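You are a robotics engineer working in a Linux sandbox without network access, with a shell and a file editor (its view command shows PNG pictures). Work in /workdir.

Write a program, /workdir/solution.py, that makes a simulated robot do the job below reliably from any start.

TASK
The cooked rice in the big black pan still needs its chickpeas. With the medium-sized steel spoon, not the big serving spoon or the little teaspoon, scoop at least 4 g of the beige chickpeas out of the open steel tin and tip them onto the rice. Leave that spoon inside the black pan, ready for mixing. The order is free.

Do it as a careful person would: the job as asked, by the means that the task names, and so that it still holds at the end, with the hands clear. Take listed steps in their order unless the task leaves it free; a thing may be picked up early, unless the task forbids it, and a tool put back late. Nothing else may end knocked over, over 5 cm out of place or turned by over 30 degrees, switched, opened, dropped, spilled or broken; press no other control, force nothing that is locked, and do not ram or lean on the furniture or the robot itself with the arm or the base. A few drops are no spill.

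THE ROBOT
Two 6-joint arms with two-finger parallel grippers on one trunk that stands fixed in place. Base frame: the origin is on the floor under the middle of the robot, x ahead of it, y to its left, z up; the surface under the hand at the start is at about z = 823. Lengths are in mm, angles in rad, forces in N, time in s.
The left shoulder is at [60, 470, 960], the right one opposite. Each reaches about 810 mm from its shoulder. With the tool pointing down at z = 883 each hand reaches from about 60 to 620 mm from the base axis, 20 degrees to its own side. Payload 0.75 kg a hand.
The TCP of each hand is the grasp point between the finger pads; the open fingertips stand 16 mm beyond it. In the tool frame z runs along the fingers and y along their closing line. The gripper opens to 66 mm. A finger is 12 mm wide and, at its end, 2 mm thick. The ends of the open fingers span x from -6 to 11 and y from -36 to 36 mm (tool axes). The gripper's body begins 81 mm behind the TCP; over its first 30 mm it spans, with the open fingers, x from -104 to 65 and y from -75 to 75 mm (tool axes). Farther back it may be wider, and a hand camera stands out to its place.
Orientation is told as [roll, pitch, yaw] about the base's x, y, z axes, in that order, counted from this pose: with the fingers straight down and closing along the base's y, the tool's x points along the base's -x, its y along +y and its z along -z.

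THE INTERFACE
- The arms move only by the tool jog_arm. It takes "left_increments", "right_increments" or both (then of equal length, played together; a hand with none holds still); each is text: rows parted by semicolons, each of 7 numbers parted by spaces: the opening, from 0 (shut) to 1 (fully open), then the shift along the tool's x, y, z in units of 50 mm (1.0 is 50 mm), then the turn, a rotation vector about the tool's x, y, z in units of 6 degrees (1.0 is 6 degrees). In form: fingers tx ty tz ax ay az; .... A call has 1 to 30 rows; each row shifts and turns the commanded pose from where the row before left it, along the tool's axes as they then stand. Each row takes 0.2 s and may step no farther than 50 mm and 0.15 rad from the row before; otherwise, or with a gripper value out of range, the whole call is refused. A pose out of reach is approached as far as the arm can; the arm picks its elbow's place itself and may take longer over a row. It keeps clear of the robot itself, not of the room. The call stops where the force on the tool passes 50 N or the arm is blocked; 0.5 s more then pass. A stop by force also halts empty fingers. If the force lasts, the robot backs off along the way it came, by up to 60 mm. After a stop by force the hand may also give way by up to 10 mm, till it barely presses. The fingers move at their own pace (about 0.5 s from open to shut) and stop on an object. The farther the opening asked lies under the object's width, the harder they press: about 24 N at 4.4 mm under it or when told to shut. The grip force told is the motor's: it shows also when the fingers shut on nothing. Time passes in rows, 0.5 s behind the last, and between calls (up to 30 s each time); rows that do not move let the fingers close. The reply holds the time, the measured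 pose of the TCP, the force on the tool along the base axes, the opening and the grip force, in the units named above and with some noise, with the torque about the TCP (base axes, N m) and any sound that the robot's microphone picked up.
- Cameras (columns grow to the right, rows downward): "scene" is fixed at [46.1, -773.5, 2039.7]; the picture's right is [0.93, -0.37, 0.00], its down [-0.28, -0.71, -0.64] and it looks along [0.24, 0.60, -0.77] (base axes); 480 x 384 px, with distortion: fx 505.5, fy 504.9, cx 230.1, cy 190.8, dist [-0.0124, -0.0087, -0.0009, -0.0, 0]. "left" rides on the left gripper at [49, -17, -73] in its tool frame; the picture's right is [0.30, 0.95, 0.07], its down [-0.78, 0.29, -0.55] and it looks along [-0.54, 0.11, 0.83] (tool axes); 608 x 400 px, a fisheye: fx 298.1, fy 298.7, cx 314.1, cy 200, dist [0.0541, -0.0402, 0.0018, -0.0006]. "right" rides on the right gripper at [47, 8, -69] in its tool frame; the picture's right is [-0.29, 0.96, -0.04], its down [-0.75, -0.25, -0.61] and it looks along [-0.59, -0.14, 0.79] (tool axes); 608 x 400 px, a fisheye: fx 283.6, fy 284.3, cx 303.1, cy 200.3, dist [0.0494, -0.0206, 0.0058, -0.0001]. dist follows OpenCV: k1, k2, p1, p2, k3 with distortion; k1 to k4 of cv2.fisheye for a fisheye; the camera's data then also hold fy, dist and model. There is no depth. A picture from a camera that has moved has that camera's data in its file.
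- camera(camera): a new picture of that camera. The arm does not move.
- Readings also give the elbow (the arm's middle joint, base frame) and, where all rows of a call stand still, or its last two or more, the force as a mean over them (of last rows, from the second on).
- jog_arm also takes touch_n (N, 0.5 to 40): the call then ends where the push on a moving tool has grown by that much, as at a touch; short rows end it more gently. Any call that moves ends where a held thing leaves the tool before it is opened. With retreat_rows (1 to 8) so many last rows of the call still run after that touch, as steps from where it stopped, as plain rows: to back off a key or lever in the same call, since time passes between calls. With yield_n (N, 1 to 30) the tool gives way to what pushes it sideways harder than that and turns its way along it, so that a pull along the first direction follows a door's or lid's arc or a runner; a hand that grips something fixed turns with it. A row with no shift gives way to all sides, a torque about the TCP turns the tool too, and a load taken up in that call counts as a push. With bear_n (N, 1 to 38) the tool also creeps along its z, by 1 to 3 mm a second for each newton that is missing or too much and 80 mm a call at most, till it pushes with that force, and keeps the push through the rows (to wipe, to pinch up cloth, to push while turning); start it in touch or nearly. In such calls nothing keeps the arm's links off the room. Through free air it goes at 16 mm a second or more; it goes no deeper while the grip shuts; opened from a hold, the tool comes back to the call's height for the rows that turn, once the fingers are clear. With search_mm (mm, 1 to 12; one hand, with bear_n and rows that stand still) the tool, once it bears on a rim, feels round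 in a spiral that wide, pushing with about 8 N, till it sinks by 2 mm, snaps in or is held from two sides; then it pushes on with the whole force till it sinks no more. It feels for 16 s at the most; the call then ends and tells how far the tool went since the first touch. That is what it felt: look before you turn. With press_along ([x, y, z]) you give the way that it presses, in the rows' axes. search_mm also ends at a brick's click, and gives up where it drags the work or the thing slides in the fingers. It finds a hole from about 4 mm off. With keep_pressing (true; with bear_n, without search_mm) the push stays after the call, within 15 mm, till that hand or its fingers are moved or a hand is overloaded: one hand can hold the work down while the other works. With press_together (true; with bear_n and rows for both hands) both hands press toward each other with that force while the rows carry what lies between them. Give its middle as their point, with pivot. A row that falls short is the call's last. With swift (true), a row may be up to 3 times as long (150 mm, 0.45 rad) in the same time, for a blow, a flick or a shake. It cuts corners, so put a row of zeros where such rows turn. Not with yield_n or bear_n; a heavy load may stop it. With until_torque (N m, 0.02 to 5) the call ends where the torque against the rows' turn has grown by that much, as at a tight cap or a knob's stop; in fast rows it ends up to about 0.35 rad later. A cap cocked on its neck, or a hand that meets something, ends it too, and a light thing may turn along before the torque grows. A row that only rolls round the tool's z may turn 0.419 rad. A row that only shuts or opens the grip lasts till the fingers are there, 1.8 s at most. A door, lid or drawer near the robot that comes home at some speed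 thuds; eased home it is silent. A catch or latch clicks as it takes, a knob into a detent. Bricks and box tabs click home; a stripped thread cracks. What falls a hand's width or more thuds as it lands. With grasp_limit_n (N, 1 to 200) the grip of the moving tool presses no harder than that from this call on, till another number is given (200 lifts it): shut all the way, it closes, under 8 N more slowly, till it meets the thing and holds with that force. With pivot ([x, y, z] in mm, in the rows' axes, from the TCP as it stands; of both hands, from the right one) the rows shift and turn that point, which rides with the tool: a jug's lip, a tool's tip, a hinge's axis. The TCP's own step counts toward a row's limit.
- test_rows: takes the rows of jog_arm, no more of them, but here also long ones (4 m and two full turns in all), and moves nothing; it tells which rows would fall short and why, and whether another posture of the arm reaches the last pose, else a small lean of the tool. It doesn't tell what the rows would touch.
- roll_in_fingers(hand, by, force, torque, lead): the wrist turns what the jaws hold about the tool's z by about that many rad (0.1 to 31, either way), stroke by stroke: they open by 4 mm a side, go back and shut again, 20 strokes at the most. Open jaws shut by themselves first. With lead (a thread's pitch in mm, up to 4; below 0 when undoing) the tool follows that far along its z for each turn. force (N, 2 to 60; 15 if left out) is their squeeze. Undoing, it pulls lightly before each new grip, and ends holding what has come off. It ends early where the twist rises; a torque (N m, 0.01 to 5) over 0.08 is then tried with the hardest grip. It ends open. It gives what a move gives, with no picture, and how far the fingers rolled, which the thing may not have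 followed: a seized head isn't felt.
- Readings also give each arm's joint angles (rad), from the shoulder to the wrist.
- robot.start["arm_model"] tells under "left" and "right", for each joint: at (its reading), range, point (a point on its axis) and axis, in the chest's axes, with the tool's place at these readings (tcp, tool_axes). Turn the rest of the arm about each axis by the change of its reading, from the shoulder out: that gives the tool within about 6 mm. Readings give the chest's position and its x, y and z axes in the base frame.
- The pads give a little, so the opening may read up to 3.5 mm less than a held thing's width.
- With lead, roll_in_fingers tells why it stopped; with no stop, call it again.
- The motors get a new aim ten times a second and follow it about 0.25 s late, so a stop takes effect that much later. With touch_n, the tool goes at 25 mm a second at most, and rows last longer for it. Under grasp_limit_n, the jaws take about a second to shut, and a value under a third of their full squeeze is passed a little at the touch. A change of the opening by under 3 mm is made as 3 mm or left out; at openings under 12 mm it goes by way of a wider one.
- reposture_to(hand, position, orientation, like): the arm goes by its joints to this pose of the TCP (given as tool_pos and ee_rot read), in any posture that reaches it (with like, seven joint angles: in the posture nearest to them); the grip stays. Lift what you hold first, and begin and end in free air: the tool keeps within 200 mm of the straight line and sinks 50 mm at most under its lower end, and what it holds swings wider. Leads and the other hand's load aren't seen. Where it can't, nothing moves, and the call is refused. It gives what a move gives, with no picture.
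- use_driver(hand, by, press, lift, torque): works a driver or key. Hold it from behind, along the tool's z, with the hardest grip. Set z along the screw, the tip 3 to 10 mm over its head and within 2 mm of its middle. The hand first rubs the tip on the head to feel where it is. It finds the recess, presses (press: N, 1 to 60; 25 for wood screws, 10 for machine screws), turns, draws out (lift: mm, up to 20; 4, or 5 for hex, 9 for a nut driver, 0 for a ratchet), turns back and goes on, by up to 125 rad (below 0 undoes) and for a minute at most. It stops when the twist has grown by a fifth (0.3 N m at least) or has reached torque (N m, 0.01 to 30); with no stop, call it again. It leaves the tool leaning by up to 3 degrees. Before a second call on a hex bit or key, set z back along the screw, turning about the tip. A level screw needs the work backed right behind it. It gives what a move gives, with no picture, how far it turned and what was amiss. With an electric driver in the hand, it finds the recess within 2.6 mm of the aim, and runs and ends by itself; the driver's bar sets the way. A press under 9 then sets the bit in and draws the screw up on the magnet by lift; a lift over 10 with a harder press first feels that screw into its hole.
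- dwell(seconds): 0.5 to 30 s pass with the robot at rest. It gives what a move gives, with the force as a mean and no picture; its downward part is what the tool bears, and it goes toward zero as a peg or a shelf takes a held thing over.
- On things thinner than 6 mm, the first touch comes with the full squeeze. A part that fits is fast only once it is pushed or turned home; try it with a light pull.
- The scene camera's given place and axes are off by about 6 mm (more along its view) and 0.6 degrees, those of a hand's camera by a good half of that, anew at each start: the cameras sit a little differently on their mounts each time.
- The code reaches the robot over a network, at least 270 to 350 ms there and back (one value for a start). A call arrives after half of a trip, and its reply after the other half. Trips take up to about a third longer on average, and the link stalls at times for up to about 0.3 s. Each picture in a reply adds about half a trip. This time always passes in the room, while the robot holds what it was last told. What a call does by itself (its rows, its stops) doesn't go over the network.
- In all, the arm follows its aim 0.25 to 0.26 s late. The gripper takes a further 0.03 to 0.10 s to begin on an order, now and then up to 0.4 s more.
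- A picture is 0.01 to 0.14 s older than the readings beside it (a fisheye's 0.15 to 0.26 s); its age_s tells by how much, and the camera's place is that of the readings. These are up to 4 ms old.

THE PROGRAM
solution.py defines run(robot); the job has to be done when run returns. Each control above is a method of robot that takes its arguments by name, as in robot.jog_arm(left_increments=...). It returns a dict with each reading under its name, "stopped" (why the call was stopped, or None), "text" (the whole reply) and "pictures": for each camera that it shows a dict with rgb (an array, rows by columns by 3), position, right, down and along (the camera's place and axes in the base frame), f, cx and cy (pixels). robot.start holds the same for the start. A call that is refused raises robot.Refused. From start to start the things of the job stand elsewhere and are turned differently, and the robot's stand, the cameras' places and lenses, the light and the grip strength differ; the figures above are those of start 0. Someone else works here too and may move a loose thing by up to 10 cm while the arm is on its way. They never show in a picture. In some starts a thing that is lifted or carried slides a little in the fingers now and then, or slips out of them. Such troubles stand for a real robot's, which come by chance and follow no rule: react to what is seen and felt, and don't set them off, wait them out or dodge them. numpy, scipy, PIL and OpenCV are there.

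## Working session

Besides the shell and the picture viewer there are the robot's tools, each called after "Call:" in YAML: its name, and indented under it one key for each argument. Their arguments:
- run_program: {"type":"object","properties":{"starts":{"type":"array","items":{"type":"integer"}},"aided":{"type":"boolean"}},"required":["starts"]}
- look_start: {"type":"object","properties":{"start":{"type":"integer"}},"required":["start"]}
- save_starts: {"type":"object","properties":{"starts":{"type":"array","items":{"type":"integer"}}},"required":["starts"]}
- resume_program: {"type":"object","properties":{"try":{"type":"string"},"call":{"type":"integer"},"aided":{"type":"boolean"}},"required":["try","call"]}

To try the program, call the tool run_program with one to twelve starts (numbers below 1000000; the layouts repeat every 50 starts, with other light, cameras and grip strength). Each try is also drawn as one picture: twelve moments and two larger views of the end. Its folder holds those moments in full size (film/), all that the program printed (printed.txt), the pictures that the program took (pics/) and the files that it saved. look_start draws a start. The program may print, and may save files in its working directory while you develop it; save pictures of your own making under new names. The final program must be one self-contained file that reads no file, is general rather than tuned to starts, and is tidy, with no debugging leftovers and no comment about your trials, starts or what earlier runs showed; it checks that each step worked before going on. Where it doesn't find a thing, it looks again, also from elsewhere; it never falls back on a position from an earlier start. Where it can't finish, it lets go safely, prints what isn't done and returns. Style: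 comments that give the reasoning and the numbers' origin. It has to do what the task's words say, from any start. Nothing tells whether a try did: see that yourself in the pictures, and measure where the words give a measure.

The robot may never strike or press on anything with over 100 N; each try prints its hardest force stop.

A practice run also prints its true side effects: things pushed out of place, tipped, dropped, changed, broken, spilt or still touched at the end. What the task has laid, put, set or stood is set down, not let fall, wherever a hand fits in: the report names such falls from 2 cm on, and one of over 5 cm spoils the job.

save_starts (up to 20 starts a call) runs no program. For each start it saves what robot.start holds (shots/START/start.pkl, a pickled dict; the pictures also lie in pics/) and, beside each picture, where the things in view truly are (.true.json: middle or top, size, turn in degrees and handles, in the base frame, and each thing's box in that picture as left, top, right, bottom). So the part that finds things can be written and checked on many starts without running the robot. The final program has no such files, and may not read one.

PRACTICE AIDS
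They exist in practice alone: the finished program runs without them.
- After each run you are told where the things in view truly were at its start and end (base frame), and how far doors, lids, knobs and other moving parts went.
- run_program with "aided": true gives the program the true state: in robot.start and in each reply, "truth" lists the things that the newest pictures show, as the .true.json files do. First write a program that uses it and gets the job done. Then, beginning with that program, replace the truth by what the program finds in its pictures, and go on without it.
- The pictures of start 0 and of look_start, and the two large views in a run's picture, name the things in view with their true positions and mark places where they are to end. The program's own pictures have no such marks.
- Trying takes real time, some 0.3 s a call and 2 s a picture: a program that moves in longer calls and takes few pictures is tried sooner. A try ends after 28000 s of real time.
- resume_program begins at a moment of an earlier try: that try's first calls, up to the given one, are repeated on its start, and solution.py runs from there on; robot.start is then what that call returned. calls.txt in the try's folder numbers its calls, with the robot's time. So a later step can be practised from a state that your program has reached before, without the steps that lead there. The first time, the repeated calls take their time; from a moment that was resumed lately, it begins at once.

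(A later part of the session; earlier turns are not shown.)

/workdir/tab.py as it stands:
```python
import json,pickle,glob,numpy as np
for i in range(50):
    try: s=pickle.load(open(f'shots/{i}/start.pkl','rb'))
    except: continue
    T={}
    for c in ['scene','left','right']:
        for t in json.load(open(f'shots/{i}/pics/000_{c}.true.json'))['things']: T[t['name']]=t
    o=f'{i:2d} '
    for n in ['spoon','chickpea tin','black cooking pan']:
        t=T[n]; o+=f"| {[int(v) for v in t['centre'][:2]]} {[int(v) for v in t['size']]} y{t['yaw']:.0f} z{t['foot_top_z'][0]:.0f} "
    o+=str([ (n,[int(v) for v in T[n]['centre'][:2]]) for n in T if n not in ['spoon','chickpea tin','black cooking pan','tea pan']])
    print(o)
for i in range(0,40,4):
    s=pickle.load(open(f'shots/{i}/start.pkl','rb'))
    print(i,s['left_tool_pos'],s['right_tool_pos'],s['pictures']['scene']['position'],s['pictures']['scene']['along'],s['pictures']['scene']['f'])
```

View /tmp/m.png

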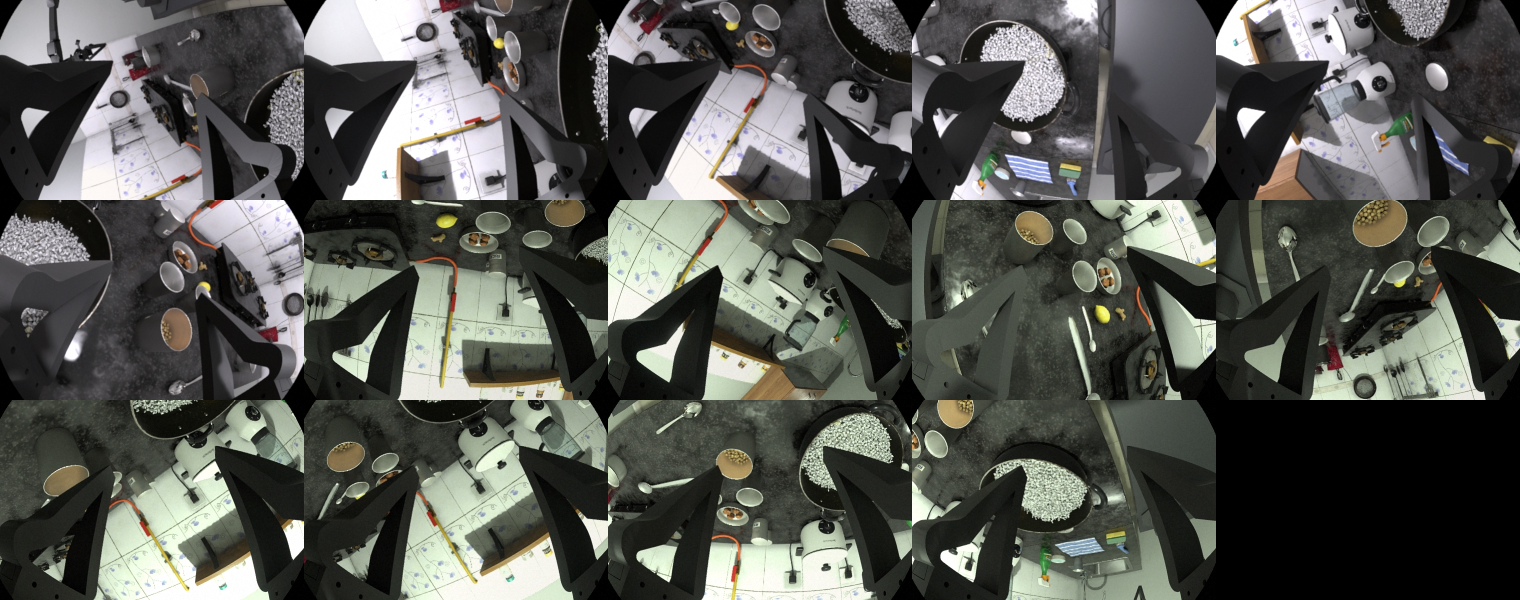

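```bash
cd /workdir && ls . src dev runs && cat src/a_head.py src/b_arm.py src/c_picture.py
```

```text
.:
dev
pics
runs
shots
solution.py
src
start0
tab.py

dev:
base0.py
base1.py
cal1.py
cal2.py
cal3.py
cal4.py
dry.py
e1.py
e2.py
e3.py
e4.py
e5.py
e6.py
e7.py
e8.py
fit1.py
gen_views.py
mk.sh
mont.py
off.py
side.py
wrap.py

runs:
003_start0
004_start25
005_start25
006_start25
007_start25
008_start25
009_start25
010_start25
011_start10
011_start7
012_start0
013_start1
013_start10
013_start19
013_start25
013_start32
013_start7
014_start1
014_start13
014_start5

src:
a_head.py
b_arm.py
c_picture.py
"""Scoop chickpeas from the tin onto the rice and leave the spoon in the pan."""
import cv2
import numpy as np
from scipy import ndimage, optimize
from scipy.spatial.transform import Rotation

DEG = np.pi / 180
UP = np.array([0.0, 0.0, 1.0])
DOWN_POSE = np.diag([-1.0, 1.0, -1.0])  # tool axes at roll = pitch = yaw = 0


class Trouble(Exception):
    """A step did not work out; the text says what was seen or felt."""


# ---------------------------------------------------------------- geometry

def rot_x(a):
    c, s = np.cos(a), np.sin(a)
    return np.array([[1, 0, 0], [0, c, -s], [0, s, c]])


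def rot_y(a):
    c, s = np.cos(a), np.sin(a)
    return np.array([[c, 0, s], [0, 1, 0], [-s, 0, c]])


def rot_z(a):
    c, s = np.cos(a), np.sin(a)
    return np.array([[c, -s, 0], [s, c, 0], [0, 0, 1]])


def turn_between(a, b):
    """Rotation vector, in the axes a, that turns the axes a into the axes b."""
    return Rotation.from_matrix(a.T @ b).as_rotvec()


def turned(axes, vector):
    return axes @ Rotation.from_rotvec(vector).as_matrix()


def tool_axes(along, closing):
    """Tool axes with the fingers pointing along one direction and closing along another."""
    return np.array([np.cross(closing, along), closing, along]).T


def heading(azimuth):
    return np.array([np.cos(azimuth), np.sin(azimuth), 0.0])


def azimuth_of(v):
    return np.arctan2(v[1], v[0])


def wrap(a):
    return (a + np.pi) % (2 * np.pi) - np.pi


def norm(v):
    return np.linalg.norm(v, axis=-1)


# -------------------------------------------------------------------- arms

# Link lengths, the upper arm's built-in bend and the joint ranges, from robot.start["arm_model"].
UPPER_ARM, FOREARM, HAND, BEND = 305.9, 300.0, 199.8, 0.1959
JOINT_RANGE = np.array([[-3.05, 3.05], [-1.81, 1.22], [0.04, 3.10], [-3.05, 3.05], [-1.83, 2.19], [-3.05, 3.05]])
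WRIST_TO_TOOL = np.array([[0.0, 0, 1], [0, 1, 0], [-1, 0, 0]])
FULL_OPENING = 66.0


class Arm:
    """One arm, steered in joint space.

    Each joint sticks until its command is some way ahead of it, so the tool comes to rest up to
    15 mm off. Every joint is therefore commanded ahead by its lag for the way it is turning, and
    the lags are re-learnt from the readings after each free move.
    """

    def __init__(self, rig, side):
        self.rig, self.side = rig, side
        self.shoulder = np.array([60.0, 470.0 if side == "left" else -470.0, 960.0])
        self.width = self.opening
        # Reading minus command (rad) at rest, after turning up (+1) and down (-1): typical values.
        self.lag = {1: np.array([-6.0, -14, -10, 3, -1, -8]) / 1000, -1: np.array([2.0, 28, 10, 8, 9, 0]) / 1000}
        self.forget_command()

    @property
    def position(self):
        return np.array(self.rig.reading[self.side + "_tool_pos"], float)

    @property
    def axes(self):
        return Rotation.from_euler("xyz", self.rig.reading[self.side + "_ee_rot"]).as_matrix() @ DOWN_POSE

    @property
    def opening(self):
        return self.rig.reading[self.side + "_opening"]

    @property
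    def joints(self):
        """The six moving joints; the third reading is a dummy, and the left arm counts mirrored."""
        q = np.delete(self.rig.reading[self.side + "_joint angles"], 2)
        return q * [-1, 1, 1, -1, 1, -1] if self.side == "left" else q

    def forget_command(self):
        """At the start and after a stop, the robot's commanded pose is the measured one."""
        self.command = (self.position, self.axes)
        self.way = np.zeros(6, int)

    def forward(self, q):
        upper, fore = q[1] + BEND, q[1] + q[2]
        wrist = [UPPER_ARM * np.sin(upper) + FOREARM * np.sin(fore), 0,
                 UPPER_ARM * np.cos(upper) + FOREARM * np.cos(fore)]
        axes = rot_z(q[0]) @ rot_y(fore - np.pi / 2) @ rot_x(q[3]) @ rot_y(q[4]) @ rot_x(q[5]) @ WRIST_TO_TOOL
        return self.shoulder + rot_z(q[0]) @ wrist + HAND * axes[:, 2], axes

    def inverse(self, position, axes):
        """Joint angles for a pose (elbow up, wrist bent as at the start), or None if out of reach."""
        wrist = position - HAND * axes[:, 2] - self.shoulder
        d = norm(wrist)
        if not 100 < d < UPPER_ARM + FOREARM - 2:
            return None
        upper = np.arccos(wrist[2] / d) - np.arccos((UPPER_ARM**2 + d**2 - FOREARM**2) / (2 * UPPER_ARM * d))
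        fore = upper + np.pi - np.arccos((UPPER_ARM**2 + FOREARM**2 - d**2) / (2 * UPPER_ARM * FOREARM))
        m = (rot_z(azimuth_of(wrist)) @ rot_y(fore - np.pi / 2)).T @ axes @ WRIST_TO_TOOL.T
        q = np.array([azimuth_of(wrist), upper - BEND, fore - upper + BEND, np.arctan2(m[1, 0], -m[2, 0]),
                      np.arccos(np.clip(m[0, 0], -1, 1)), np.arctan2(m[0, 1], m[0, 2])])
        # 0.05 rad is left for commanding ahead; a wrist straighter than 0.2 rad would whirl round.
        inside = np.all(q > JOINT_RANGE[:, 0] + 0.05) and np.all(q < JOINT_RANGE[:, 1] - 0.05)
        return q if inside and q[4] > 0.2 else None

    def plan(self, poses):
        """Joint path along straight lines through the poses, or None if a part is out of reach."""
        path = [self.inverse(*poses[0])]
        for (p0, r0), (p1, r1) in zip(poses, poses[1:]):
            turn = turn_between(r0, r1)
            n = int(max(norm(p1 - p0) / 15, norm(turn) / 0.06)) + 1
            path += [self.inverse(p0 + (p1 - p0) * t, turned(r0, turn * t)) for t in np.arange(1, n + 1) / n]
        if any(q is None for q in path) or np.abs(np.diff(path, axis=0)).max(initial=0) > 0.6:
            return None

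    def _rows_to(self, position, axes):
        """jog_arm rows from the commanded pose to a new one, each within 50 mm and 0.15 rad."""
        p, r = self.command
        turn = turn_between(r, axes)
        n = int(max(norm(position - p) / 49, norm(turn) / 0.148)) + 1
        self.command = (position, axes)
        return [[*(turned(r, turn * i / n).T @ (position - p) / n / 50), *(turn / n / (6 * DEG))] for i in range(n)]

    def _send(self, rows, **options):
        for i in range(0, len(rows), 30):
            text = ";".join(" ".join(f"{v:.6f}" for v in (min(self.width / FULL_OPENING, 1), *row))
                            for row in rows[i:i + 30])
            reply = self.rig.reading = self.rig.robot.jog_arm(**{self.side + "_increments": text}, **options)
            if reply["stopped"] or "out of reach" in reply["text"]:
                self.forget_command()
                raise Trouble(f"the {self.side} arm stopped: {reply['stopped'] or 'out of reach'}")

    def _play(self, path, learn):
        """One row for each joint vector of the path, commanded ahead by the lags."""
        aim = self.inverse(*self.command)
        reached, turned_at = self.joints, self.joints
        aim = self.joints if aim is None else aim
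        rows = []
        for q in path:
            for j, change in enumerate(q - reached):
                # A joint is not reversed for less than 3 mrad (1.5 mm at the tool).
                if change * self.way[j] > 0 or abs(change) > 0.003:
                    if change * self.way[j] <= 0:
                        turned_at[j] = reached[j]
                    self.way[j], reached[j] = np.sign(change), q[j]
                    aim[j] = q[j] - self.lag[self.way[j]][j]
            rows += self._rows_to(*self.forward(aim))
        self._send(rows)
        for j in np.flatnonzero(self.way if learn else []):
            way = self.way[j]
            surprise = self.joints[j] - aim[j] - self.lag[way][j]
            # A joint that has not moved only shows that its lag is at least this large.
            if (self.joints[j] - turned_at[j]) * way > 0.002 or surprise * way < 0:
                self.lag[way][j] += 0.7 * np.clip(surprise, -0.02, 0.02)

    def follow(self, path, speed=150.0, spin=0.6, learn=True):
        """Run a joint path at about speed (mm/s) and spin (rad/s), easing in and out of each call."""
        poses = [self.forward(q) for q in path]
        rows = np.cumsum([0] + [max(norm(p1 - p0) / speed, norm(turn_between(r0, r1)) / spin) / 0.2 + 1e-6
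                                for (p0, r0), (p1, r1) in zip(poses, poses[1:])])
        calls = int(rows[-1] / 22) + 1
        n = int(rows[-1] / calls) + 4
        pace = np.minimum(np.minimum(np.arange(n), np.arange(n)[::-1]) + 0.5, 3)
        for call in range(calls):
            at = (call + np.cumsum(pace) / pace.sum()) * rows[-1] / calls
            self._play(np.array([np.interp(at, rows, column) for column in path.T]).T, learn)

    def through(self, poses, **options):
        path = self.plan([self.forward(self.joints), *poses])
        if path is None:
            raise Trouble(f"a move of the {self.side} arm is out of reach")
        self.follow(path, **options)

    def move(self, position, axes=None, within=None, **options):
        """Go straight to a pose; with within (mm), correct up to three times till it is that near."""
        axes = self.axes if axes is None else axes
        self.through([(position, axes)], **options)
        for _ in range(3 if within else 0):
            if norm(self.position - position) > within:
                self._play([self.inverse(position, axes)] * 2, True)

    def swing(self, position, axes):
        """Go to a pose by turning all joints evenly, which never winds up the wrist."""
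        goal = self.inverse(position, axes)
        if goal is None:
            raise Trouble(f"a pose of the {self.side} arm is out of reach")
        self.follow(np.linspace(self.joints, goal, 25), speed=200, spin=0.68)

    def grip(self, width, **options):
        """Open to a width in mm, or shut with 0; gives the opening that results."""
        self.width = width
        self._send([[0] * 6], **options)
        return self.opening


class Rig:
    """The robot with its newest readings."""

    def __init__(self, robot):
        self.robot = robot
        self.reading = robot.start
        self.left, self.right = Arm(self, "left"), Arm(self, "right")

    def look(self, name):
        return Picture(self.robot.camera(camera=name)["pictures"][name])


# ----------------------------------------------------------------- pictures

class Picture:
    """A picture with the model of the camera that took it."""

    def __init__(self, data):
        self.rgb = np.asarray(data["rgb"], np.float32)
        self.gray = self.rgb.mean(axis=2)
        self.position = np.array(data["position"], float)
        u, _, vt = np.linalg.svd(np.array([data["right"], data["down"], data["along"]], float).T)
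        self.axes = u @ vt
        self.focal = np.array([data["f"], data.get("fy", data["f"])])
        self.centre = np.array([data["cx"], data["cy"]])
        self.dist = np.array(data.get("dist", np.zeros(5)), float)
        self.fisheye = data.get("model") == "fisheye"

    def project(self, points):
        x, y, z = np.moveaxis((points - self.position) @ self.axes, -1, 0)
        k = self.dist
        if self.fisheye:
            r = np.hypot(x, y) + 1e-9
            t = np.arctan2(r, z)
            gain = t * np.polyval([*k[3::-1], 1], np.minimum(t * t, 1.7)) / r
            return np.stack([x * gain, y * gain], -1) * self.focal + self.centre
        x, y = x / z, y / z
        r2 = x * x + y * y
        gain = np.polyval([k[4], k[1], k[0], 1], np.minimum(r2, 1))
        return np.stack([x * gain + 2 * k[2] * x * y + k[3] * (r2 + 2 * x * x),
                         y * gain + 2 * k[3] * x * y + k[2] * (r2 + 2 * y * y)], -1) * self.focal + self.centre

    def sample(self, image, points, outside=0.0):
        """The image's values where a 2-D array of points in the room shows in it."""
        uv = self.project(points).astype(np.float32)
        return cv2.remap(image, uv[..., 0], uv[..., 1], cv2.INTER_LINEAR, borderValue=(outside,) * 3)
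```

```bash
cd /workdir && cat dev/mk.sh dev/wrap.py dev/off.py dev/dry.py dev/mont.py dev/cal2.py
```

```text
#!/bin/bash
# mk.sh files... : builds solution.py from the base parts, the given files and the logging wrapper
cd /workdir; cat src/a_head.py src/b_arm.py src/c_picture.py "$@" dev/wrap.py > solution.py; python -c "import ast;ast.parse(open('solution.py').read())"

# ======== development wrapper (not part of the final program) ========
import pickle, sys, traceback, time as _time
np.set_printoptions(precision=1, suppress=True, linewidth=200)
LOG = []
_out = open('trace.txt', 'w'); _print = print
def print(*a, **k): _print(*a, **k, file=_out, flush=True)
def _tag():
    f = sys._getframe(2); names = []
    while f:
        n = f.f_code.co_name
        if n in ('run', '_run'): break
        if n not in ('_send', '_play', 'follow', 'through', 'call', '<lambda>', '<listcomp>'): names.append(f'{n}')
        f = f.f_back
    return '/'.join(names[::-1][-3:])
class Spy:
    def __init__(s, robot):
        s._r = robot; s.Refused = robot.Refused; s.n = 0
        s.start = robot.start
        if 't' not in s.start:
            s.start = dict(robot.dwell(seconds=0.5)); s.n += 1
        s.last = s.start; s.truth = {}; s._take(s.start)
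        LOG.append(dict(n=0, tag='start', kind='start', r=dict(s.start)))
    def _take(s, r):
        T = r.get('truth') or []
        if isinstance(T, dict): T = T['things']
        for t in T: s.truth[t['name']] = dict(t, n=s.n)
        if 't' in r: s.last = r
    def __getattr__(s, name):
        def call(**kw):
            tag = _tag(); r = getattr(s._r, name)(**kw); s.n += 1; s._take(r)
            e = dict(n=s.n, tag=tag, kind=name, kw={k: v for k, v in kw.items() if 'incr' not in k}, r=dict(r))
            if name == 'jog_arm':
                arm = sys._getframe(1).f_locals.get('self')
                side = arm.side; e.update(side=side, cmd=arm.command, way=arm.way.copy(), lag={k: v.copy() for k, v in arm.lag.items()})
                R = Rotation.from_euler('xyz', r[side + '_ee_rot']).as_matrix() @ DOWN_POSE; p = np.array(r[side + '_tool_pos'])
                path = sys._getframe(2).f_locals.get('path'); o = f"  #{s.n} t{r['t']:.0f} {side[0].upper()} {tag} p{p}"
                if path is not None: o += f" err{p - arm.forward(path[-1])[0]}"; e['goal'] = path[-1]
                o += f" op{r[side + '_opening']}/{r[side + '_finger_force']:.0f} F{np.round(r[side + '_wrist_force']).astype(int)}"
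                t = s.truth.get('spoon')
                if t and t['n'] == s.n:
                    h = np.array(t['handles'][0]); c = np.array(t['centre'])
                    if norm(c - p) < 130: o += f" | c{R.T @ (c - p)} h{R.T @ (h - p)} y{t['yaw']:.0f} t{t['tilt']}"
                if r['stopped']: o += ' STOP ' + r['stopped']
                snd = [l for l in r['text'].split('\n') if 'sound' in l.lower() or 'heard' in l.lower()]
                print(o, *snd)
            elif name == 'camera':
                e['reading'] = {k: v for k, v in s.last.items() if k not in ('pictures', 'text', 'truth', 'arm_model')}
                print(f"  #{s.n} cam {kw['camera']} {tag}")
            LOG.append(e); return r
        return call
_run = run
def run(robot):
    spy = Spy(robot)
    try: _run(spy)
    except Exception as e: print('CRASH', traceback.format_exc()); _print('CRASH', repr(e)[:150])
    finally: pickle.dump(LOG, open('log.pkl', 'wb')); print('CPU', _time.process_time())
# offline helpers
import sys,glob,pickle,json,os
_src=''.join(open(f).read() for f in sorted(glob.glob('/workdir/src/*.py')))
exec(compile(_src,'src','exec'))
np.set_printoptions(precision=1,suppress=True,linewidth=200)
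A=lambda *v: np.array(v,float)
class Fake:
    def __init__(s,i): s.start=pickle.load(open(f'/workdir/shots/{i}/start.pkl','rb'))
def things(i):
    T={}
    for c in ['scene','left','right']:
        for t in json.load(open(f'/workdir/shots/{i}/pics/000_{c}.true.json'))['things']: T[t['name'] if t['name']!='steel tumbler' else 'tumbler%d'%t['centre'][0]]=t
    return T
def log(run): return pickle.load(open(f'/workdir/runs/{run}/log.pkl','rb'))
def tr(r,name):
    T=r.get('truth') or []
    if isinstance(T,dict): T=T['things']
    for t in T:
        if t['name']==name: return t
# dry run of solution.py on an ideal kinematic robot (no physics) to catch reach problems
import sys,pickle,json,numpy as np
from scipy.spatial.transform import Rotation
class Dry:
    Refused=RuntimeError
    def __init__(s,i,ns):
        s.start=pickle.load(open(f'/workdir/shots/{i}/start.pkl','rb')); s.r=dict(s.start); s.ns=ns; s.truth={}
        for c in ['scene','left','right']:
            for t in json.load(open(f'/workdir/shots/{i}/pics/000_{c}.true.json'))['things']: s.truth[t['name']]=t
        s.rig=ns['Rig'](s); s.t=0
    def jog_arm(s,**kw):
        for side in ('left','right'):
            if side+'_increments' in kw:
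                arm=getattr(s.rig,side); p,R=arm.command
                for row in kw[side+'_increments'].split(';'):
                    v=np.array(row.split(),float); p=p+R@v[1:4]*50; R=R@Rotation.from_rotvec(v[4:]*np.pi/30).as_matrix(); s.t+=0.2
                arm.command=(p,R); q=arm.inverse(p,R); assert q is not None,'cmd unreachable'
                s.r=dict(s.r,stopped=None,text=''); s.t+=0.9
                s.r[side+'_tool_pos']=p; s.r[side+'_ee_rot']=Rotation.from_matrix(R@s.ns['DOWN_POSE']).as_euler('xyz'); s.r[side+'_opening']=v[0]*66
                s.r[side+'_joint angles']=np.insert(q*[-1,1,1,-1,1,-1] if side=='left' else q,2,0)
        return s.r
    def camera(s,camera): return s.start
if __name__=='__main__':
    import traceback
    src=open('/workdir/solution.py').read().split('# ======== development')[0].replace('/ 1000','* 0')
    ns={}; exec(compile(src,'/workdir/solution.py','exec'),ns)
    for i in range(40):
        d=Dry(i,ns)
        try: ns['run'](d); print(i,'ok',round(d.t))
        except Exception as e: print(i,e,[f.line[:90] for f in traceback.extract_tb(e.__traceback__) if f.name=='run'])
import sys,glob,cv2,numpy as np
# mont.py out cols scale files...
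out,cols,sc=sys.argv[1],int(sys.argv[2]),float(sys.argv[3]); fs=sys.argv[4:]
ims=[]
for f in fs:
    im=cv2.imread(f); c=np.zeros((400,608,3),np.uint8); 
    if im.shape[0]>400 or im.shape[1]>608:
        k=min(400/im.shape[0],608/im.shape[1]); im=cv2.resize(im,None,fx=k,fy=k,interpolation=cv2.INTER_AREA)
    c[:im.shape[0],:im.shape[1]]=im[:400,:608]
    c=cv2.resize(c,None,fx=sc,fy=sc,interpolation=cv2.INTER_CUBIC if sc>1 else cv2.INTER_AREA)
    cv2.putText(c,f.split('/')[-3][-12:]+'/'+f.split('/')[-1][:-4],(4,14),0,0.45,(0,255,255),1); ims.append(c)
while len(ims)%cols: ims.append(ims[0]*0)
cv2.imwrite(out,np.vstack([np.hstack(ims[i:i+cols]) for i in range(0,len(ims),cols)]))
exec(open('/workdir/dev/off.py').read())
import time,itertools
np.set_printoptions(precision=2)
rig=Rig(Fake(0))
def rays(P,uv):
    m=(uv-P.centre)/P.focal; rd=norm(m)+1e-9; t=rd.copy()
    for _ in range(10): t=rd/np.polyval([*P.dist[3::-1],1],np.minimum(t*t,1.7))
    return np.c_[m*(np.sin(t)/rd)[:,None],np.cos(t)]@P.axes.T
sift=cv2.SIFT_create(1500,3,0.02,10,1.6,True)
def load(run):
    V=[]; way={}
    for e in log(run):
        if e['kind']=='jog_arm': way[e['side']]=e['way']
        if e['kind'] in('camera',):
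            for side in ('left','right'):
                if side in e['r']['pictures']:
                    rig.reading=e.get('reading',e['r']); arm=getattr(rig,side); P=Picture(e['r']['pictures'][side])
                    k,d=sift.detectAndCompute((255*(P.gray/255)**0.6).astype(np.uint8),None); uv=np.array([p.pt for p in k])
                    q=arm.joints; p,ax=arm.forward(q); G=np.zeros(6)
                    def U(q):
                        p,ax=arm.forward(q); return 1.0*(p-120*ax[:,2])[2]+0.5*(p-200*ax[:,2])[2]+1.0*UPPER_ARM*np.cos(q[1]+BEND)
                    G=np.array([-(U(q+1e-4*d_)-U(q))/1e-4 for d_ in np.eye(6)])/100
                    V.append(dict(arm=arm,q=q,o=(P.position-p)@ax,r=rays(P,uv)@ax,uv=uv,d=d,n=e['n'],way=way[side],G=G,P=P,e=e,ax=ax.T@P.axes))
    M=[]; bf=cv2.BFMatcher()
    for i,j in itertools.combinations(range(len(V)),2):
        m=np.array([(a.queryIdx,a.trainIdx) for a,b in bf.knnMatch(V[i]['d'],V[j]['d'],k=2) if a.distance<0.7*b.distance]).reshape(-1,2).astype(int)
        m=m[norm(V[i]['uv'][m[:,0]]-V[j]['uv'][m[:,1]])>5]
        if len(m)>=8: M.append((i,j,*m.T))
    return V,M
N=24
def world(v,x):
    x=x[:N] if v['arm'].side=='right' else x[N:]
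    p,R=v['arm'].forward(v['q']+(x[:6]+x[12:18]*v['G']+x[18:24]*v['way'])*DEG); return p+R@(v['o']+x[6:9]),turned(R,x[9:12]*DEG),p,R
def err(x,V,M):
    W=[world(v,x) for v in V]; o=[]
    for i,j,a,b in M:
        ra=V[i]['r'][a]@W[i][1].T; rb=V[j]['r'][b]@W[j][1].T; t=W[j][0]-W[i][0]; T=A([0,-t[2],t[1]],[t[2],0,-t[0]],[-t[1],t[0],0]).T
        na=ra@T; nb=rb@T; o.append((na*rb).sum(1)/np.sqrt((na**2).sum(1)+(nb**2).sum(1))*290)
    return o
def fit(V,M,prior):
    prior=np.tile(prior,2); on=prior>0; y=np.zeros(on.sum())
    def full(y): x=np.zeros(2*N); x[on]=y*prior[on]; return x
    for gate,sc in ((30,4),(8,1.5),(2,0.4)):
        M2=[(i,j,a[abs(e)<gate],b[abs(e)<gate]) for (i,j,a,b),e in zip(M,err(full(y),V,M)) if (abs(e)<gate).sum()>=8]
        def res(y):
            e=np.concatenate(err(full(y),V,M2))/sc; return np.r_[np.sign(e)*np.sqrt(np.log1p(e*e)),y]
        s=optimize.least_squares(res,y,max_nfev=10); y=s.x
    x=full(y); e=np.concatenate(err(x,V,M2)); sd=full(np.sqrt(np.diag(np.linalg.inv(s.jac.T@s.jac))))
    return x,sd,e,M2
if __name__=='__main__':
  for run in sys.argv[1:]:
    V,M=load(run); base=[2,2,2,4,3,4,3,3,3,.4,.4,.4]
    for name,pr in (('offs',base+[0]*12),('grav',base+[0,.5,.5,1,1,0]+[0]*6),('all',base+[0,.5,.5,1,1,0]+[.3]*6)):
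        x,sd,e,M2=fit(V,M,np.array(pr,float))
        print(run,name,len(M2),'pairs',len(e),'med %.3f'%np.median(abs(e)),'cross',sum(len(a) for i,j,a,b in M2 if V[i]['arm']!=V[j]['arm']))
        k=np.array(pr)>0; print(' R',x[:N][k]); print(' L',x[N:][k])
```

```bash
cd /workdir && cat dev/e7.py dev/e8.py; python tab.py
```

```text
A=lambda *v: np.array(v,float)
SX=[-94,-80,-60,-40,-20,0,27,35]; SH=[1,1.5,2.5,5,8.5,12.5,17,16]
def on_handle(x): return A(x,0,np.interp(x,SX,SH))
TIP=A(94,0,12); FTIP=A(2.5,0,16)
def compose(a,b): return a[0]+a[1]@b[0],a[1]@b[1]
def invert(a): return -a[1].T@a[0],a[1].T
def grip_at(point,axes,depth): return point-axes@(FTIP-depth*UP),axes
SIDE=grip_at(on_handle(10),rot_y(-10*DEG)@rot_z(-20*DEG)@tool_axes(A(0,-1,0),-UP),17)
INLINE=grip_at(on_handle(-40),rot_y(-4*DEG)@tool_axes(A(1,0,0),-UP),0)
EDGES=grip_at(on_handle(-40),INLINE[1]@rot_z(-90*DEG),0)
def run(robot):
    rig=Rig(robot); R,L=rig.right,rig.left
    T=lambda n: robot.truth[n]
    z0=T('chickpea tin')['foot_top_z'][0]
    L.swing(A(280,230,1130),DOWN_POSE)
    R.width=36
    for h in (120,120,45,45):
        sp=(A(*T('spoon')['centre'][:2],z0),rot_z(T('spoon')['yaw']*DEG))
        opts=[grip_at(A(-30,0,0),rot_z(a)@DOWN_POSE,0) for a in (0,np.pi)]
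        def cost(g):
            q=R.inverse(*compose(sp,g)); return 9 if q is None else abs(q[5])
        G=min(opts,key=cost); p,ax=compose(sp,G)
        if h>100: R.swing(p+h*UP,ax)
        else: R.move(p+h*UP,ax,within=2)
        rig.look('right')
    R.move(p+10*UP,ax,within=2)
    for d in (5,10,15):
        R.move(p-d*UP,ax,speed=30,learn=False)
        if R.position[2]-(p[2]-d)>3.5: break
    R.grip(0)
    R.move(p+125*UP,ax,speed=100); rig.look('right')
    S=(A(360,-150,z0+222),rot_z(15*DEG))
    R.swing(*compose(S,G)); R.move(*compose(S,G),within=2); rig.look('right')
    S=compose((R.position,R.axes),invert(G))
    p,ax=compose(S,SIDE); L.width=50
    L.swing(p-70*ax[:,2],ax); L.move(p,ax,within=2,speed=80); rig.look('left')
    L.grip(0); R.grip(50); R.move(R.position+100*UP); 
    L.move(L.position,L.axes@rot_z(-90*DEG),within=2)
    S=compose((L.position,L.axes),invert(SIDE))
    p,ax=compose(S,INLINE)
    R.swing(p-80*ax[:,2],ax); R.move(p,ax,within=2,speed=80); rig.look('right')
    R.grip(0); S=compose((R.position,R.axes),invert(INLINE)); R.grip(36)
    R.move(*compose(S,EDGES),within=1.5); R.grip(0); S=compose((R.position,R.axes),invert(EDGES)); R.grip(36)
    R.move(*compose(S,INLINE),within=1.5); rig.look('right'); R.grip(0)
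    L.grip(50); L.move(L.position-70*L.axes[:,2]); R.grip(0); rig.look('right')
    L.width=66; L.swing(A(280,230,1130),DOWN_POSE)
    tin=A(*T('chickpea tin')['centre'][:2],z0); az=azimuth_of(tin-R.shoulder)-30*DEG
    def pose(u,h,al,at=None,a=None,roll=0):
        a=az if a is None else a; at=tin if at is None else at
        ax=rot_z(a)@rot_y(al*DEG)@rot_x(roll*DEG); return compose((at+u*heading(a)+h*UP-ax@TIP,ax),INLINE)
    def watch(target,dist):
        a=azimuth_of(target-L.shoulder)
        for lean in range(20,80,5):
            ax=rot_z(a)@rot_y(-lean*DEG)@DOWN_POSE; p=target-ax@(A(50,-13,-71)+dist*A(-np.sin(.25),0,np.cos(.25)))
            if norm(p-HAND*ax[:,2]-L.shoulder)<585 and L.inverse(p,ax) is not None: print('lean',lean); L.swing(p,ax); return
        print('no watch pose')
    R.swing(*pose(0,140,70)); R.move(*pose(0,120,70),within=2); rig.look('right')
    watch(tin+120*UP,260); rig.look('left')
    tin=A(*T('chickpea tin')['centre'][:2],z0)
    R.through([pose(*w) for w in [(0,110,72),(-3,45,72)]],speed=60); rig.look('right')
    R.through([pose(*w) for w in [(0,28,70),(8,16,66),(25,15,57),(41,19,50)]],speed=25,spin=0.2,learn=False); rig.look('right')
    R.through([pose(*w) for w in [(43,32,45),(44,50,36),(44,75,20),(44,95,8)]],speed=25,spin=0.2); rig.look('left')
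    R.through([pose(*w) for w in [(42,105,4),(36,125,-2),(20,150,-8),(0,165,-8)]],speed=30,spin=0.2); rig.look('left'); rig.look('right')
    print('TIN',T('chickpea tin'),tin)
    L.swing(A(200,400,1180),DOWN_POSE)
    pan=A(*T('black cooking pan')['centre'][:2],z0); a2=azimuth_of(pan-R.shoulder); spot=pan-heading(a2)*max(20,norm((pan-R.shoulder)[:2])-830); a2-=25*DEG
    R.through([pose(0,240,-8),pose(0,240,-8,spot,a2)],speed=80,spin=0.3)
    R.through([pose(0,170,10,spot,a2),pose(0,100,25,spot,a2),pose(0,75,40,spot,a2),pose(0,75,40,spot,a2,60)],speed=60,spin=0.4); rig.look('right')
    R.through([pose(0,200,30,spot,a2)])
    R.swing(*pose(0,200,50))
    L.swing(pan+280*UP-A(40,0,0),DOWN_POSE); rig.look('left')
A=lambda *v: np.array(v,float)
VIEWS={'right': [[250, -300, 1100, 70, 0, 60], [350, -360, 1110, 0, 40, -30], [250, -190, 1090, 50, 50, 0], [360, -220, 1060, 20, 50, -30], [340, -300, 1040, 10, 60, -60], [340, -280, 1120, 50, 70, 90], [320, -340, 1080, 50, 60, 120], [430, -350, 1090, 50, 40, 150], [430, -280, 1090, 0, 0, 90], [330, -150, 1060, -20, 30, 30], [300, -30, 1050, 20, 50, 30], [310, 0, 1130, 20, 50, 30], [240, -80, 1130, -10, 50, -30], [260, -180, 1160, -20, 30, -30], [270, -80, 1130, -20, 10, -30], [240, -70, 1090, 50, 10, -30], [400, 30, 1030, 60, 20, 0], [410, -230, 1080, 70, 10, -60], [370, -320, 1070, 50, 60, -30]], 'left': [[300, 230, 1040, -60, 0, 30], [330, 290, 1070, 0, 20, 120], [270, 280, 1150, -70, 10, 90], [390, 180, 1120, -40, 30, 150], [430, 240, 1040, -10, 50, -150], [300, 270, 1050, -70, 30, 60], [280, 50, 1100, -90, 70, -60], [440, 60, 1060, -70, 80, -60], [270, 0, 1120, -70, 50, 30], [240, 120, 1140, -60, 50, 0], [410, -10, 1140, -50, 50, -30], [330, -10, 1160, -60, 30, -150], [240, 20, 1120, -50, 10, -120], [350, 170, 1150, -20, 60,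 -90], [250, 280, 1090, -20, 60, -60], [380, 220, 1140, 20, 80, 90], [350, -40, 1040, -20, 60, 150], [340, 90, 1100, 10, 0, 150], [290, 0, 1040, 30, 30, -150], [380, 220, 1070, -90, 70, -150]]}
def run(robot):
    rig=Rig(robot)
    for a in (rig.left,rig.right): a.swing(A(230,a.shoulder[1],1120),DOWN_POSE)
    rig.look('scene')
    for a in (rig.left,rig.right):
        for x,y,z,az,lean,roll in VIEWS[a.side]:
            a.swing(A(x,y,z),rot_z(az*DEG)@rot_y(-lean*DEG)@DOWN_POSE@rot_z(roll*DEG)); rig.look(a.side)
        a.swing(A(230,a.shoulder[1],1120),DOWN_POSE)
 0 | [408, -154] [189, 39, 18] y168 z823 | [490, -2] [84, 84, 100] y-65 z823 | [470, 329] [369, 312, 113] y-54 z823 [('steel tumbler', [573, 77])]
 1 | [291, -346] [189, 39, 18] y103 z821 | [404, -180] [84, 84, 100] y93 z821 | [442, 124] [369, 312, 113] y-37 z821 [('steel tumbler', [516, -286])]
 2 | [401, -351] [189, 39, 18] y-166 z828 | [458, -198] [84, 84, 100] y-109 z828 | [440, 55] [369, 312, 113] y-71 z828 [('steel tumbler', [624, -334]), ('teaspoon', [586, -462])]
 3 | [361, -390] [189, 39, 18] y9 z827 | [452, -188] [84, 84, 100] y98 z827 | [460, 44] [369, 312, 113] y-165 z827 [('sponge', [384, 589]), ('chickpea tin lid', [590, 347]), ('steel tumbler', [571, -182]), ('dish brush', [382, 784]), ('dish cloth', [609, 648])]
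 4 | [328, -164] [189, 39, 18] y165 z812 | [348, 62] [84, 84, 100] y93 z812 | [421, 354] [369, 312, 113] y-1 z812 [('steel rice spoon', [491, -369]), ('large burner knob', [616, -494])]
 5 | [515, -178] [189, 39, 18] y-148 z811 | [506, -10] [84, 84, 100] y44 z811 | [585, 238] [369, 312, 113] y-169 z811 []
 6 | [398, -222] [189, 39, 18] y117 z824 | [290, -129] [84, 84, 100] y63 z824 | [448, 252] [369, 312, 113] y-178 z824 [('steel tumbler', [556, -65])]
 7 | [288, -262] [189, 39, 18] y-74 z819 | [365, -106] [84, 84, 100] y11 z819 | [442, 190] [369, 312, 113] y-78 z819 [('steel tumbler', [600, -220])]
 8 | [323, -325] [189, 39, 18] y113 z822 | [321, -157] [84, 84, 100] y132 z822 | [443, 102] [369, 312, 113] y180 z822 [('steel tumbler', [542, -286])]
 9 | [383, -312] [189, 39, 18] y-141 z814 | [414, -166] [84, 84, 100] y-5 z814 | [489, 148] [369, 312, 113] y96 z814 [('steel tumbler', [638, -184])]
10 | [331, -268] [189, 39, 18] y17 z814 | [460, -95] [84, 84, 100] y-39 z814 | [421, 196] [369, 312, 113] y-94 z814 [('steel tumbler', [572, -72])]
11 | [431, -250] [189, 39, 18] y-31 z813 | [505, -128] [84, 84, 100] y-96 z813 | [423, 134] [369, 312, 113] y111 z813 [('steel tumbler', [623, -88])]
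12 | [469, -304] [189, 39, 18] y99 z823 | [352, -124] [84, 84, 100] y-166 z823 | [435, 176] [369, 312, 113] y108 z823 [('steel tumbler', [613, -179])]
13 | [389, -185] [189, 39, 18] y-90 z814 | [262, -85] [84, 84, 100] y-140 z814 | [471, 210] [369, 312, 113] y-22 z814 [('steel tumbler', [586, -188])]
14 | [294, -277] [189, 39, 18] y87 z816 | [351, -129] [84, 84, 100] y-171 z816 | [513, 142] [369, 312, 113] y-19 z816 [('steel tumbler', [561, -283])]
15 | [299, -345] [189, 39, 18] y70 z829 | [381, -171] [84, 84, 100] y-166 z829 | [350, 133] [369, 312, 113] y-100 z829 [('steel tumbler', [498, -334])]
16 | [441, -276] [189, 39, 18] y106 z820 | [354, -110] [84, 84, 100] y-97 z820 | [469, 169] [369, 312, 113] y78 z820 [('steel tumbler', [648, -102])]
17 | [421, -159] [189, 39, 18] y155 z822 | [445, 16] [84, 84, 100] y-12 z822 | [410, 295] [369, 312, 113] y-63 z822 [('steel tumbler', [619, -127])]
18 | [530, -241] [189, 39, 18] y9 z820 | [464, -52] [84, 84, 100] y-119 z820 | [581, 274] [369, 312, 113] y-79 z820 []
19 | [402, -342] [189, 39, 18] y145 z813 | [331, -107] [84, 84, 100] y-19 z813 | [462, 198] [369, 312, 113] y-100 z813 [('steel tumbler', [602, -264])]
20 | [375, -301] [189, 39, 18] y-172 z821 | [349, -163] [84, 84, 100] y-144 z821 | [389, 107] [369, 312, 113] y-161 z821 [('steel tumbler', [644, -149])]
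21 | [303, -296] [189, 39, 18] y-11 z824 | [393, -191] [84, 84, 100] y-97 z829 | [487, 95] [369, 312, 113] y88 z829 [('steel tumbler', [620, -301])]
22 | [401, -286] [189, 39, 18] y6 z823 | [478, -131] [84, 84, 100] y173 z823 | [504, 122] [369, 312, 113] y117 z823 [('steel tumbler', [599, -262])]
23 | [453, -209] [189, 39, 18] y-143 z823 | [456, -71] [84, 84, 100] y101 z823 | [609, 252] [369, 312, 113] y-90 z823 []
24 | [381, -128] [189, 39, 18] y-92 z811 | [518, -149] [84, 84, 100] y-129 z811 | [479, 181] [369, 312, 113] y-165 z811 []
25 | [392, -296] [189, 39, 18] y-3 z826 | [431, -86] [84, 84, 100] y-176 z826 | [460, 177] [369, 312, 113] y175 z826 [('steel tumbler', [627, -191])]
26 | [394, -342] [189, 39, 18] y26 z829 | [374, -166] [84, 84, 100] y-37 z829 | [404, 135] [369, 312, 113] y-171 z829 [('steel tumbler', [558, -298])]
27 | [438, -250] [189, 39, 18] y-36 z817 | [522, -61] [84, 84, 100] y62 z817 | [519, 231] [369, 312, 113] y-82 z817 [('steel tumbler', [628, -48])]
28 | [462, -300] [189, 39, 18] y94 z819 | [346, -126] [84, 84, 100] y-132 z819 | [517, 138] [369, 312, 113] y176 z819 [('steel tumbler', [590, -265])]
29 | [395, -329] [189, 39, 18] y-130 z813 | [393, -173] [84, 84, 100] y-165 z813 | [529, 92] [369, 312, 113] y-170 z813 [('steel tumbler', [611, -289])]
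30 | [296, -243] [189, 39, 18] y-59 z815 | [425, -250] [84, 84, 100] y172 z815 | [459, 95] [369, 312, 113] y75 z815 [('steel tumbler', [565, -314])]
31 | [344, -289] [189, 39, 18] y106 z812 | [457, -145] [84, 84, 100] y67 z812 | [427, 134] [369, 312, 113] y-96 z812 [('steel tumbler', [658, -153])]
32 | [475, -292] [189, 39, 18] y-95 z820 | [477, -98] [84, 84, 100] y148 z820 | [462, 197] [369, 312, 113] y-85 z820 [('steel tumbler', [633, -85])]
33 | [504, -192] [189, 39, 18] y-168 z817 | [434, -24] [84, 84, 100] y-177 z817 | [431, 267] [369, 312, 113] y-96 z817 [('steel tumbler', [630, -62])]
34 | [477, -218] [189, 39, 18] y29 z810 | [533, -83] [84, 84, 100] y-53 z810 | [520, 205] [369, 312, 113] y170 z810 [('steel tumbler', [624, -171])]
35 | [387, -311] [189, 39, 18] y166 z819 | [399, -181] [84, 84, 100] y-138 z819 | [550, 153] [369, 312, 113] y94 z819 [('steel tumbler', [635, -302])]
36 | [464, -316] [189, 39, 18] y68 z815 | [429, -86] [84, 84, 100] y-15 z815 | [496, 158] [369, 312, 113] y-178 z815 [('steel tumbler', [618, -197])]
37 | [510, -367] [189, 39, 18] y110 z825 | [391, -174] [84, 84, 100] y-25 z825 | [422, 120] [369, 312, 113] y-79 z825 []
38 | [319, -260] [189, 39, 18] y-13 z821 | [434, -83] [84, 84, 100] y-86 z821 | [439, 154] [369, 312, 113] y153 z821 [('steel tumbler', [596, -122])]
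39 | [322, -385] [189, 39, 18] y35 z822 | [450, -270] [84, 84, 100] y-159 z822 | [448, 135] [369, 312, 113] y13 z822 [('steel tumbler', [570, -149])]
0 [282.0, 215.4, 1123.4] [300.2, -469.6, 1157.2] [  46.1 -773.5 2039.7] [ 0.2376  0.5968 -0.7664] 505.5
4 [310.7, 281.0, 1171.5] [300.5, -470.2, 1157.4] [ 910.9 -220.2 1776.3] [-0.6294  0.1825 -0.7553] 368.9
8 [286.2, 51.0, 1120.0] [295.4, -196.4, 1122.0] [ 675.1 -490.6 1717.2] [-0.3842  0.414  -0.8252] 468.6
12 [274.7, 95.8, 1122.0] [263.0, -122.5, 1121.8] [ 708.8  428.6 1769.3] [-0.4203 -0.4378 -0.7948] 529.1
16 [268.2, 110.3, 1118.7] [309.8, -172.5, 1118.2] [ 897.6  545.6 2029.4] [-0.4426 -0.4131 -0.7959] 529.1
20 [283.4, 65.2, 1119.7] [330.4, -257.6, 1121.0] [ 661.6  362.2 1727.6] [-0.4358 -0.4263 -0.7927] 518.7
24 [267.3, 113.2, 1110.8] [261.5, -125.1, 1109.8] [ 672.6  588.3 1603.2] [-0.3247 -0.626  -0.709 ] 518.7
28 [277.0, 85.6, 1117.2] [265.9, -116.6, 1117.3] [ 736.3 -614.6 1598.5] [-0.3501  0.6115 -0.7096] 366.8
32 [261.8, 126.4, 1118.9] [275.8, -90.6, 1118.5] [ 826.4 -523.2 1641.7] [-0.4868  0.4694 -0.7367] 398.6
36 [277.9, 84.7, 1114.2] [258.4, -132.6, 1113.7] [ 806.9 -715.6 1455.7] [-0.4269  0.7053 -0.566 ] 357.0
```

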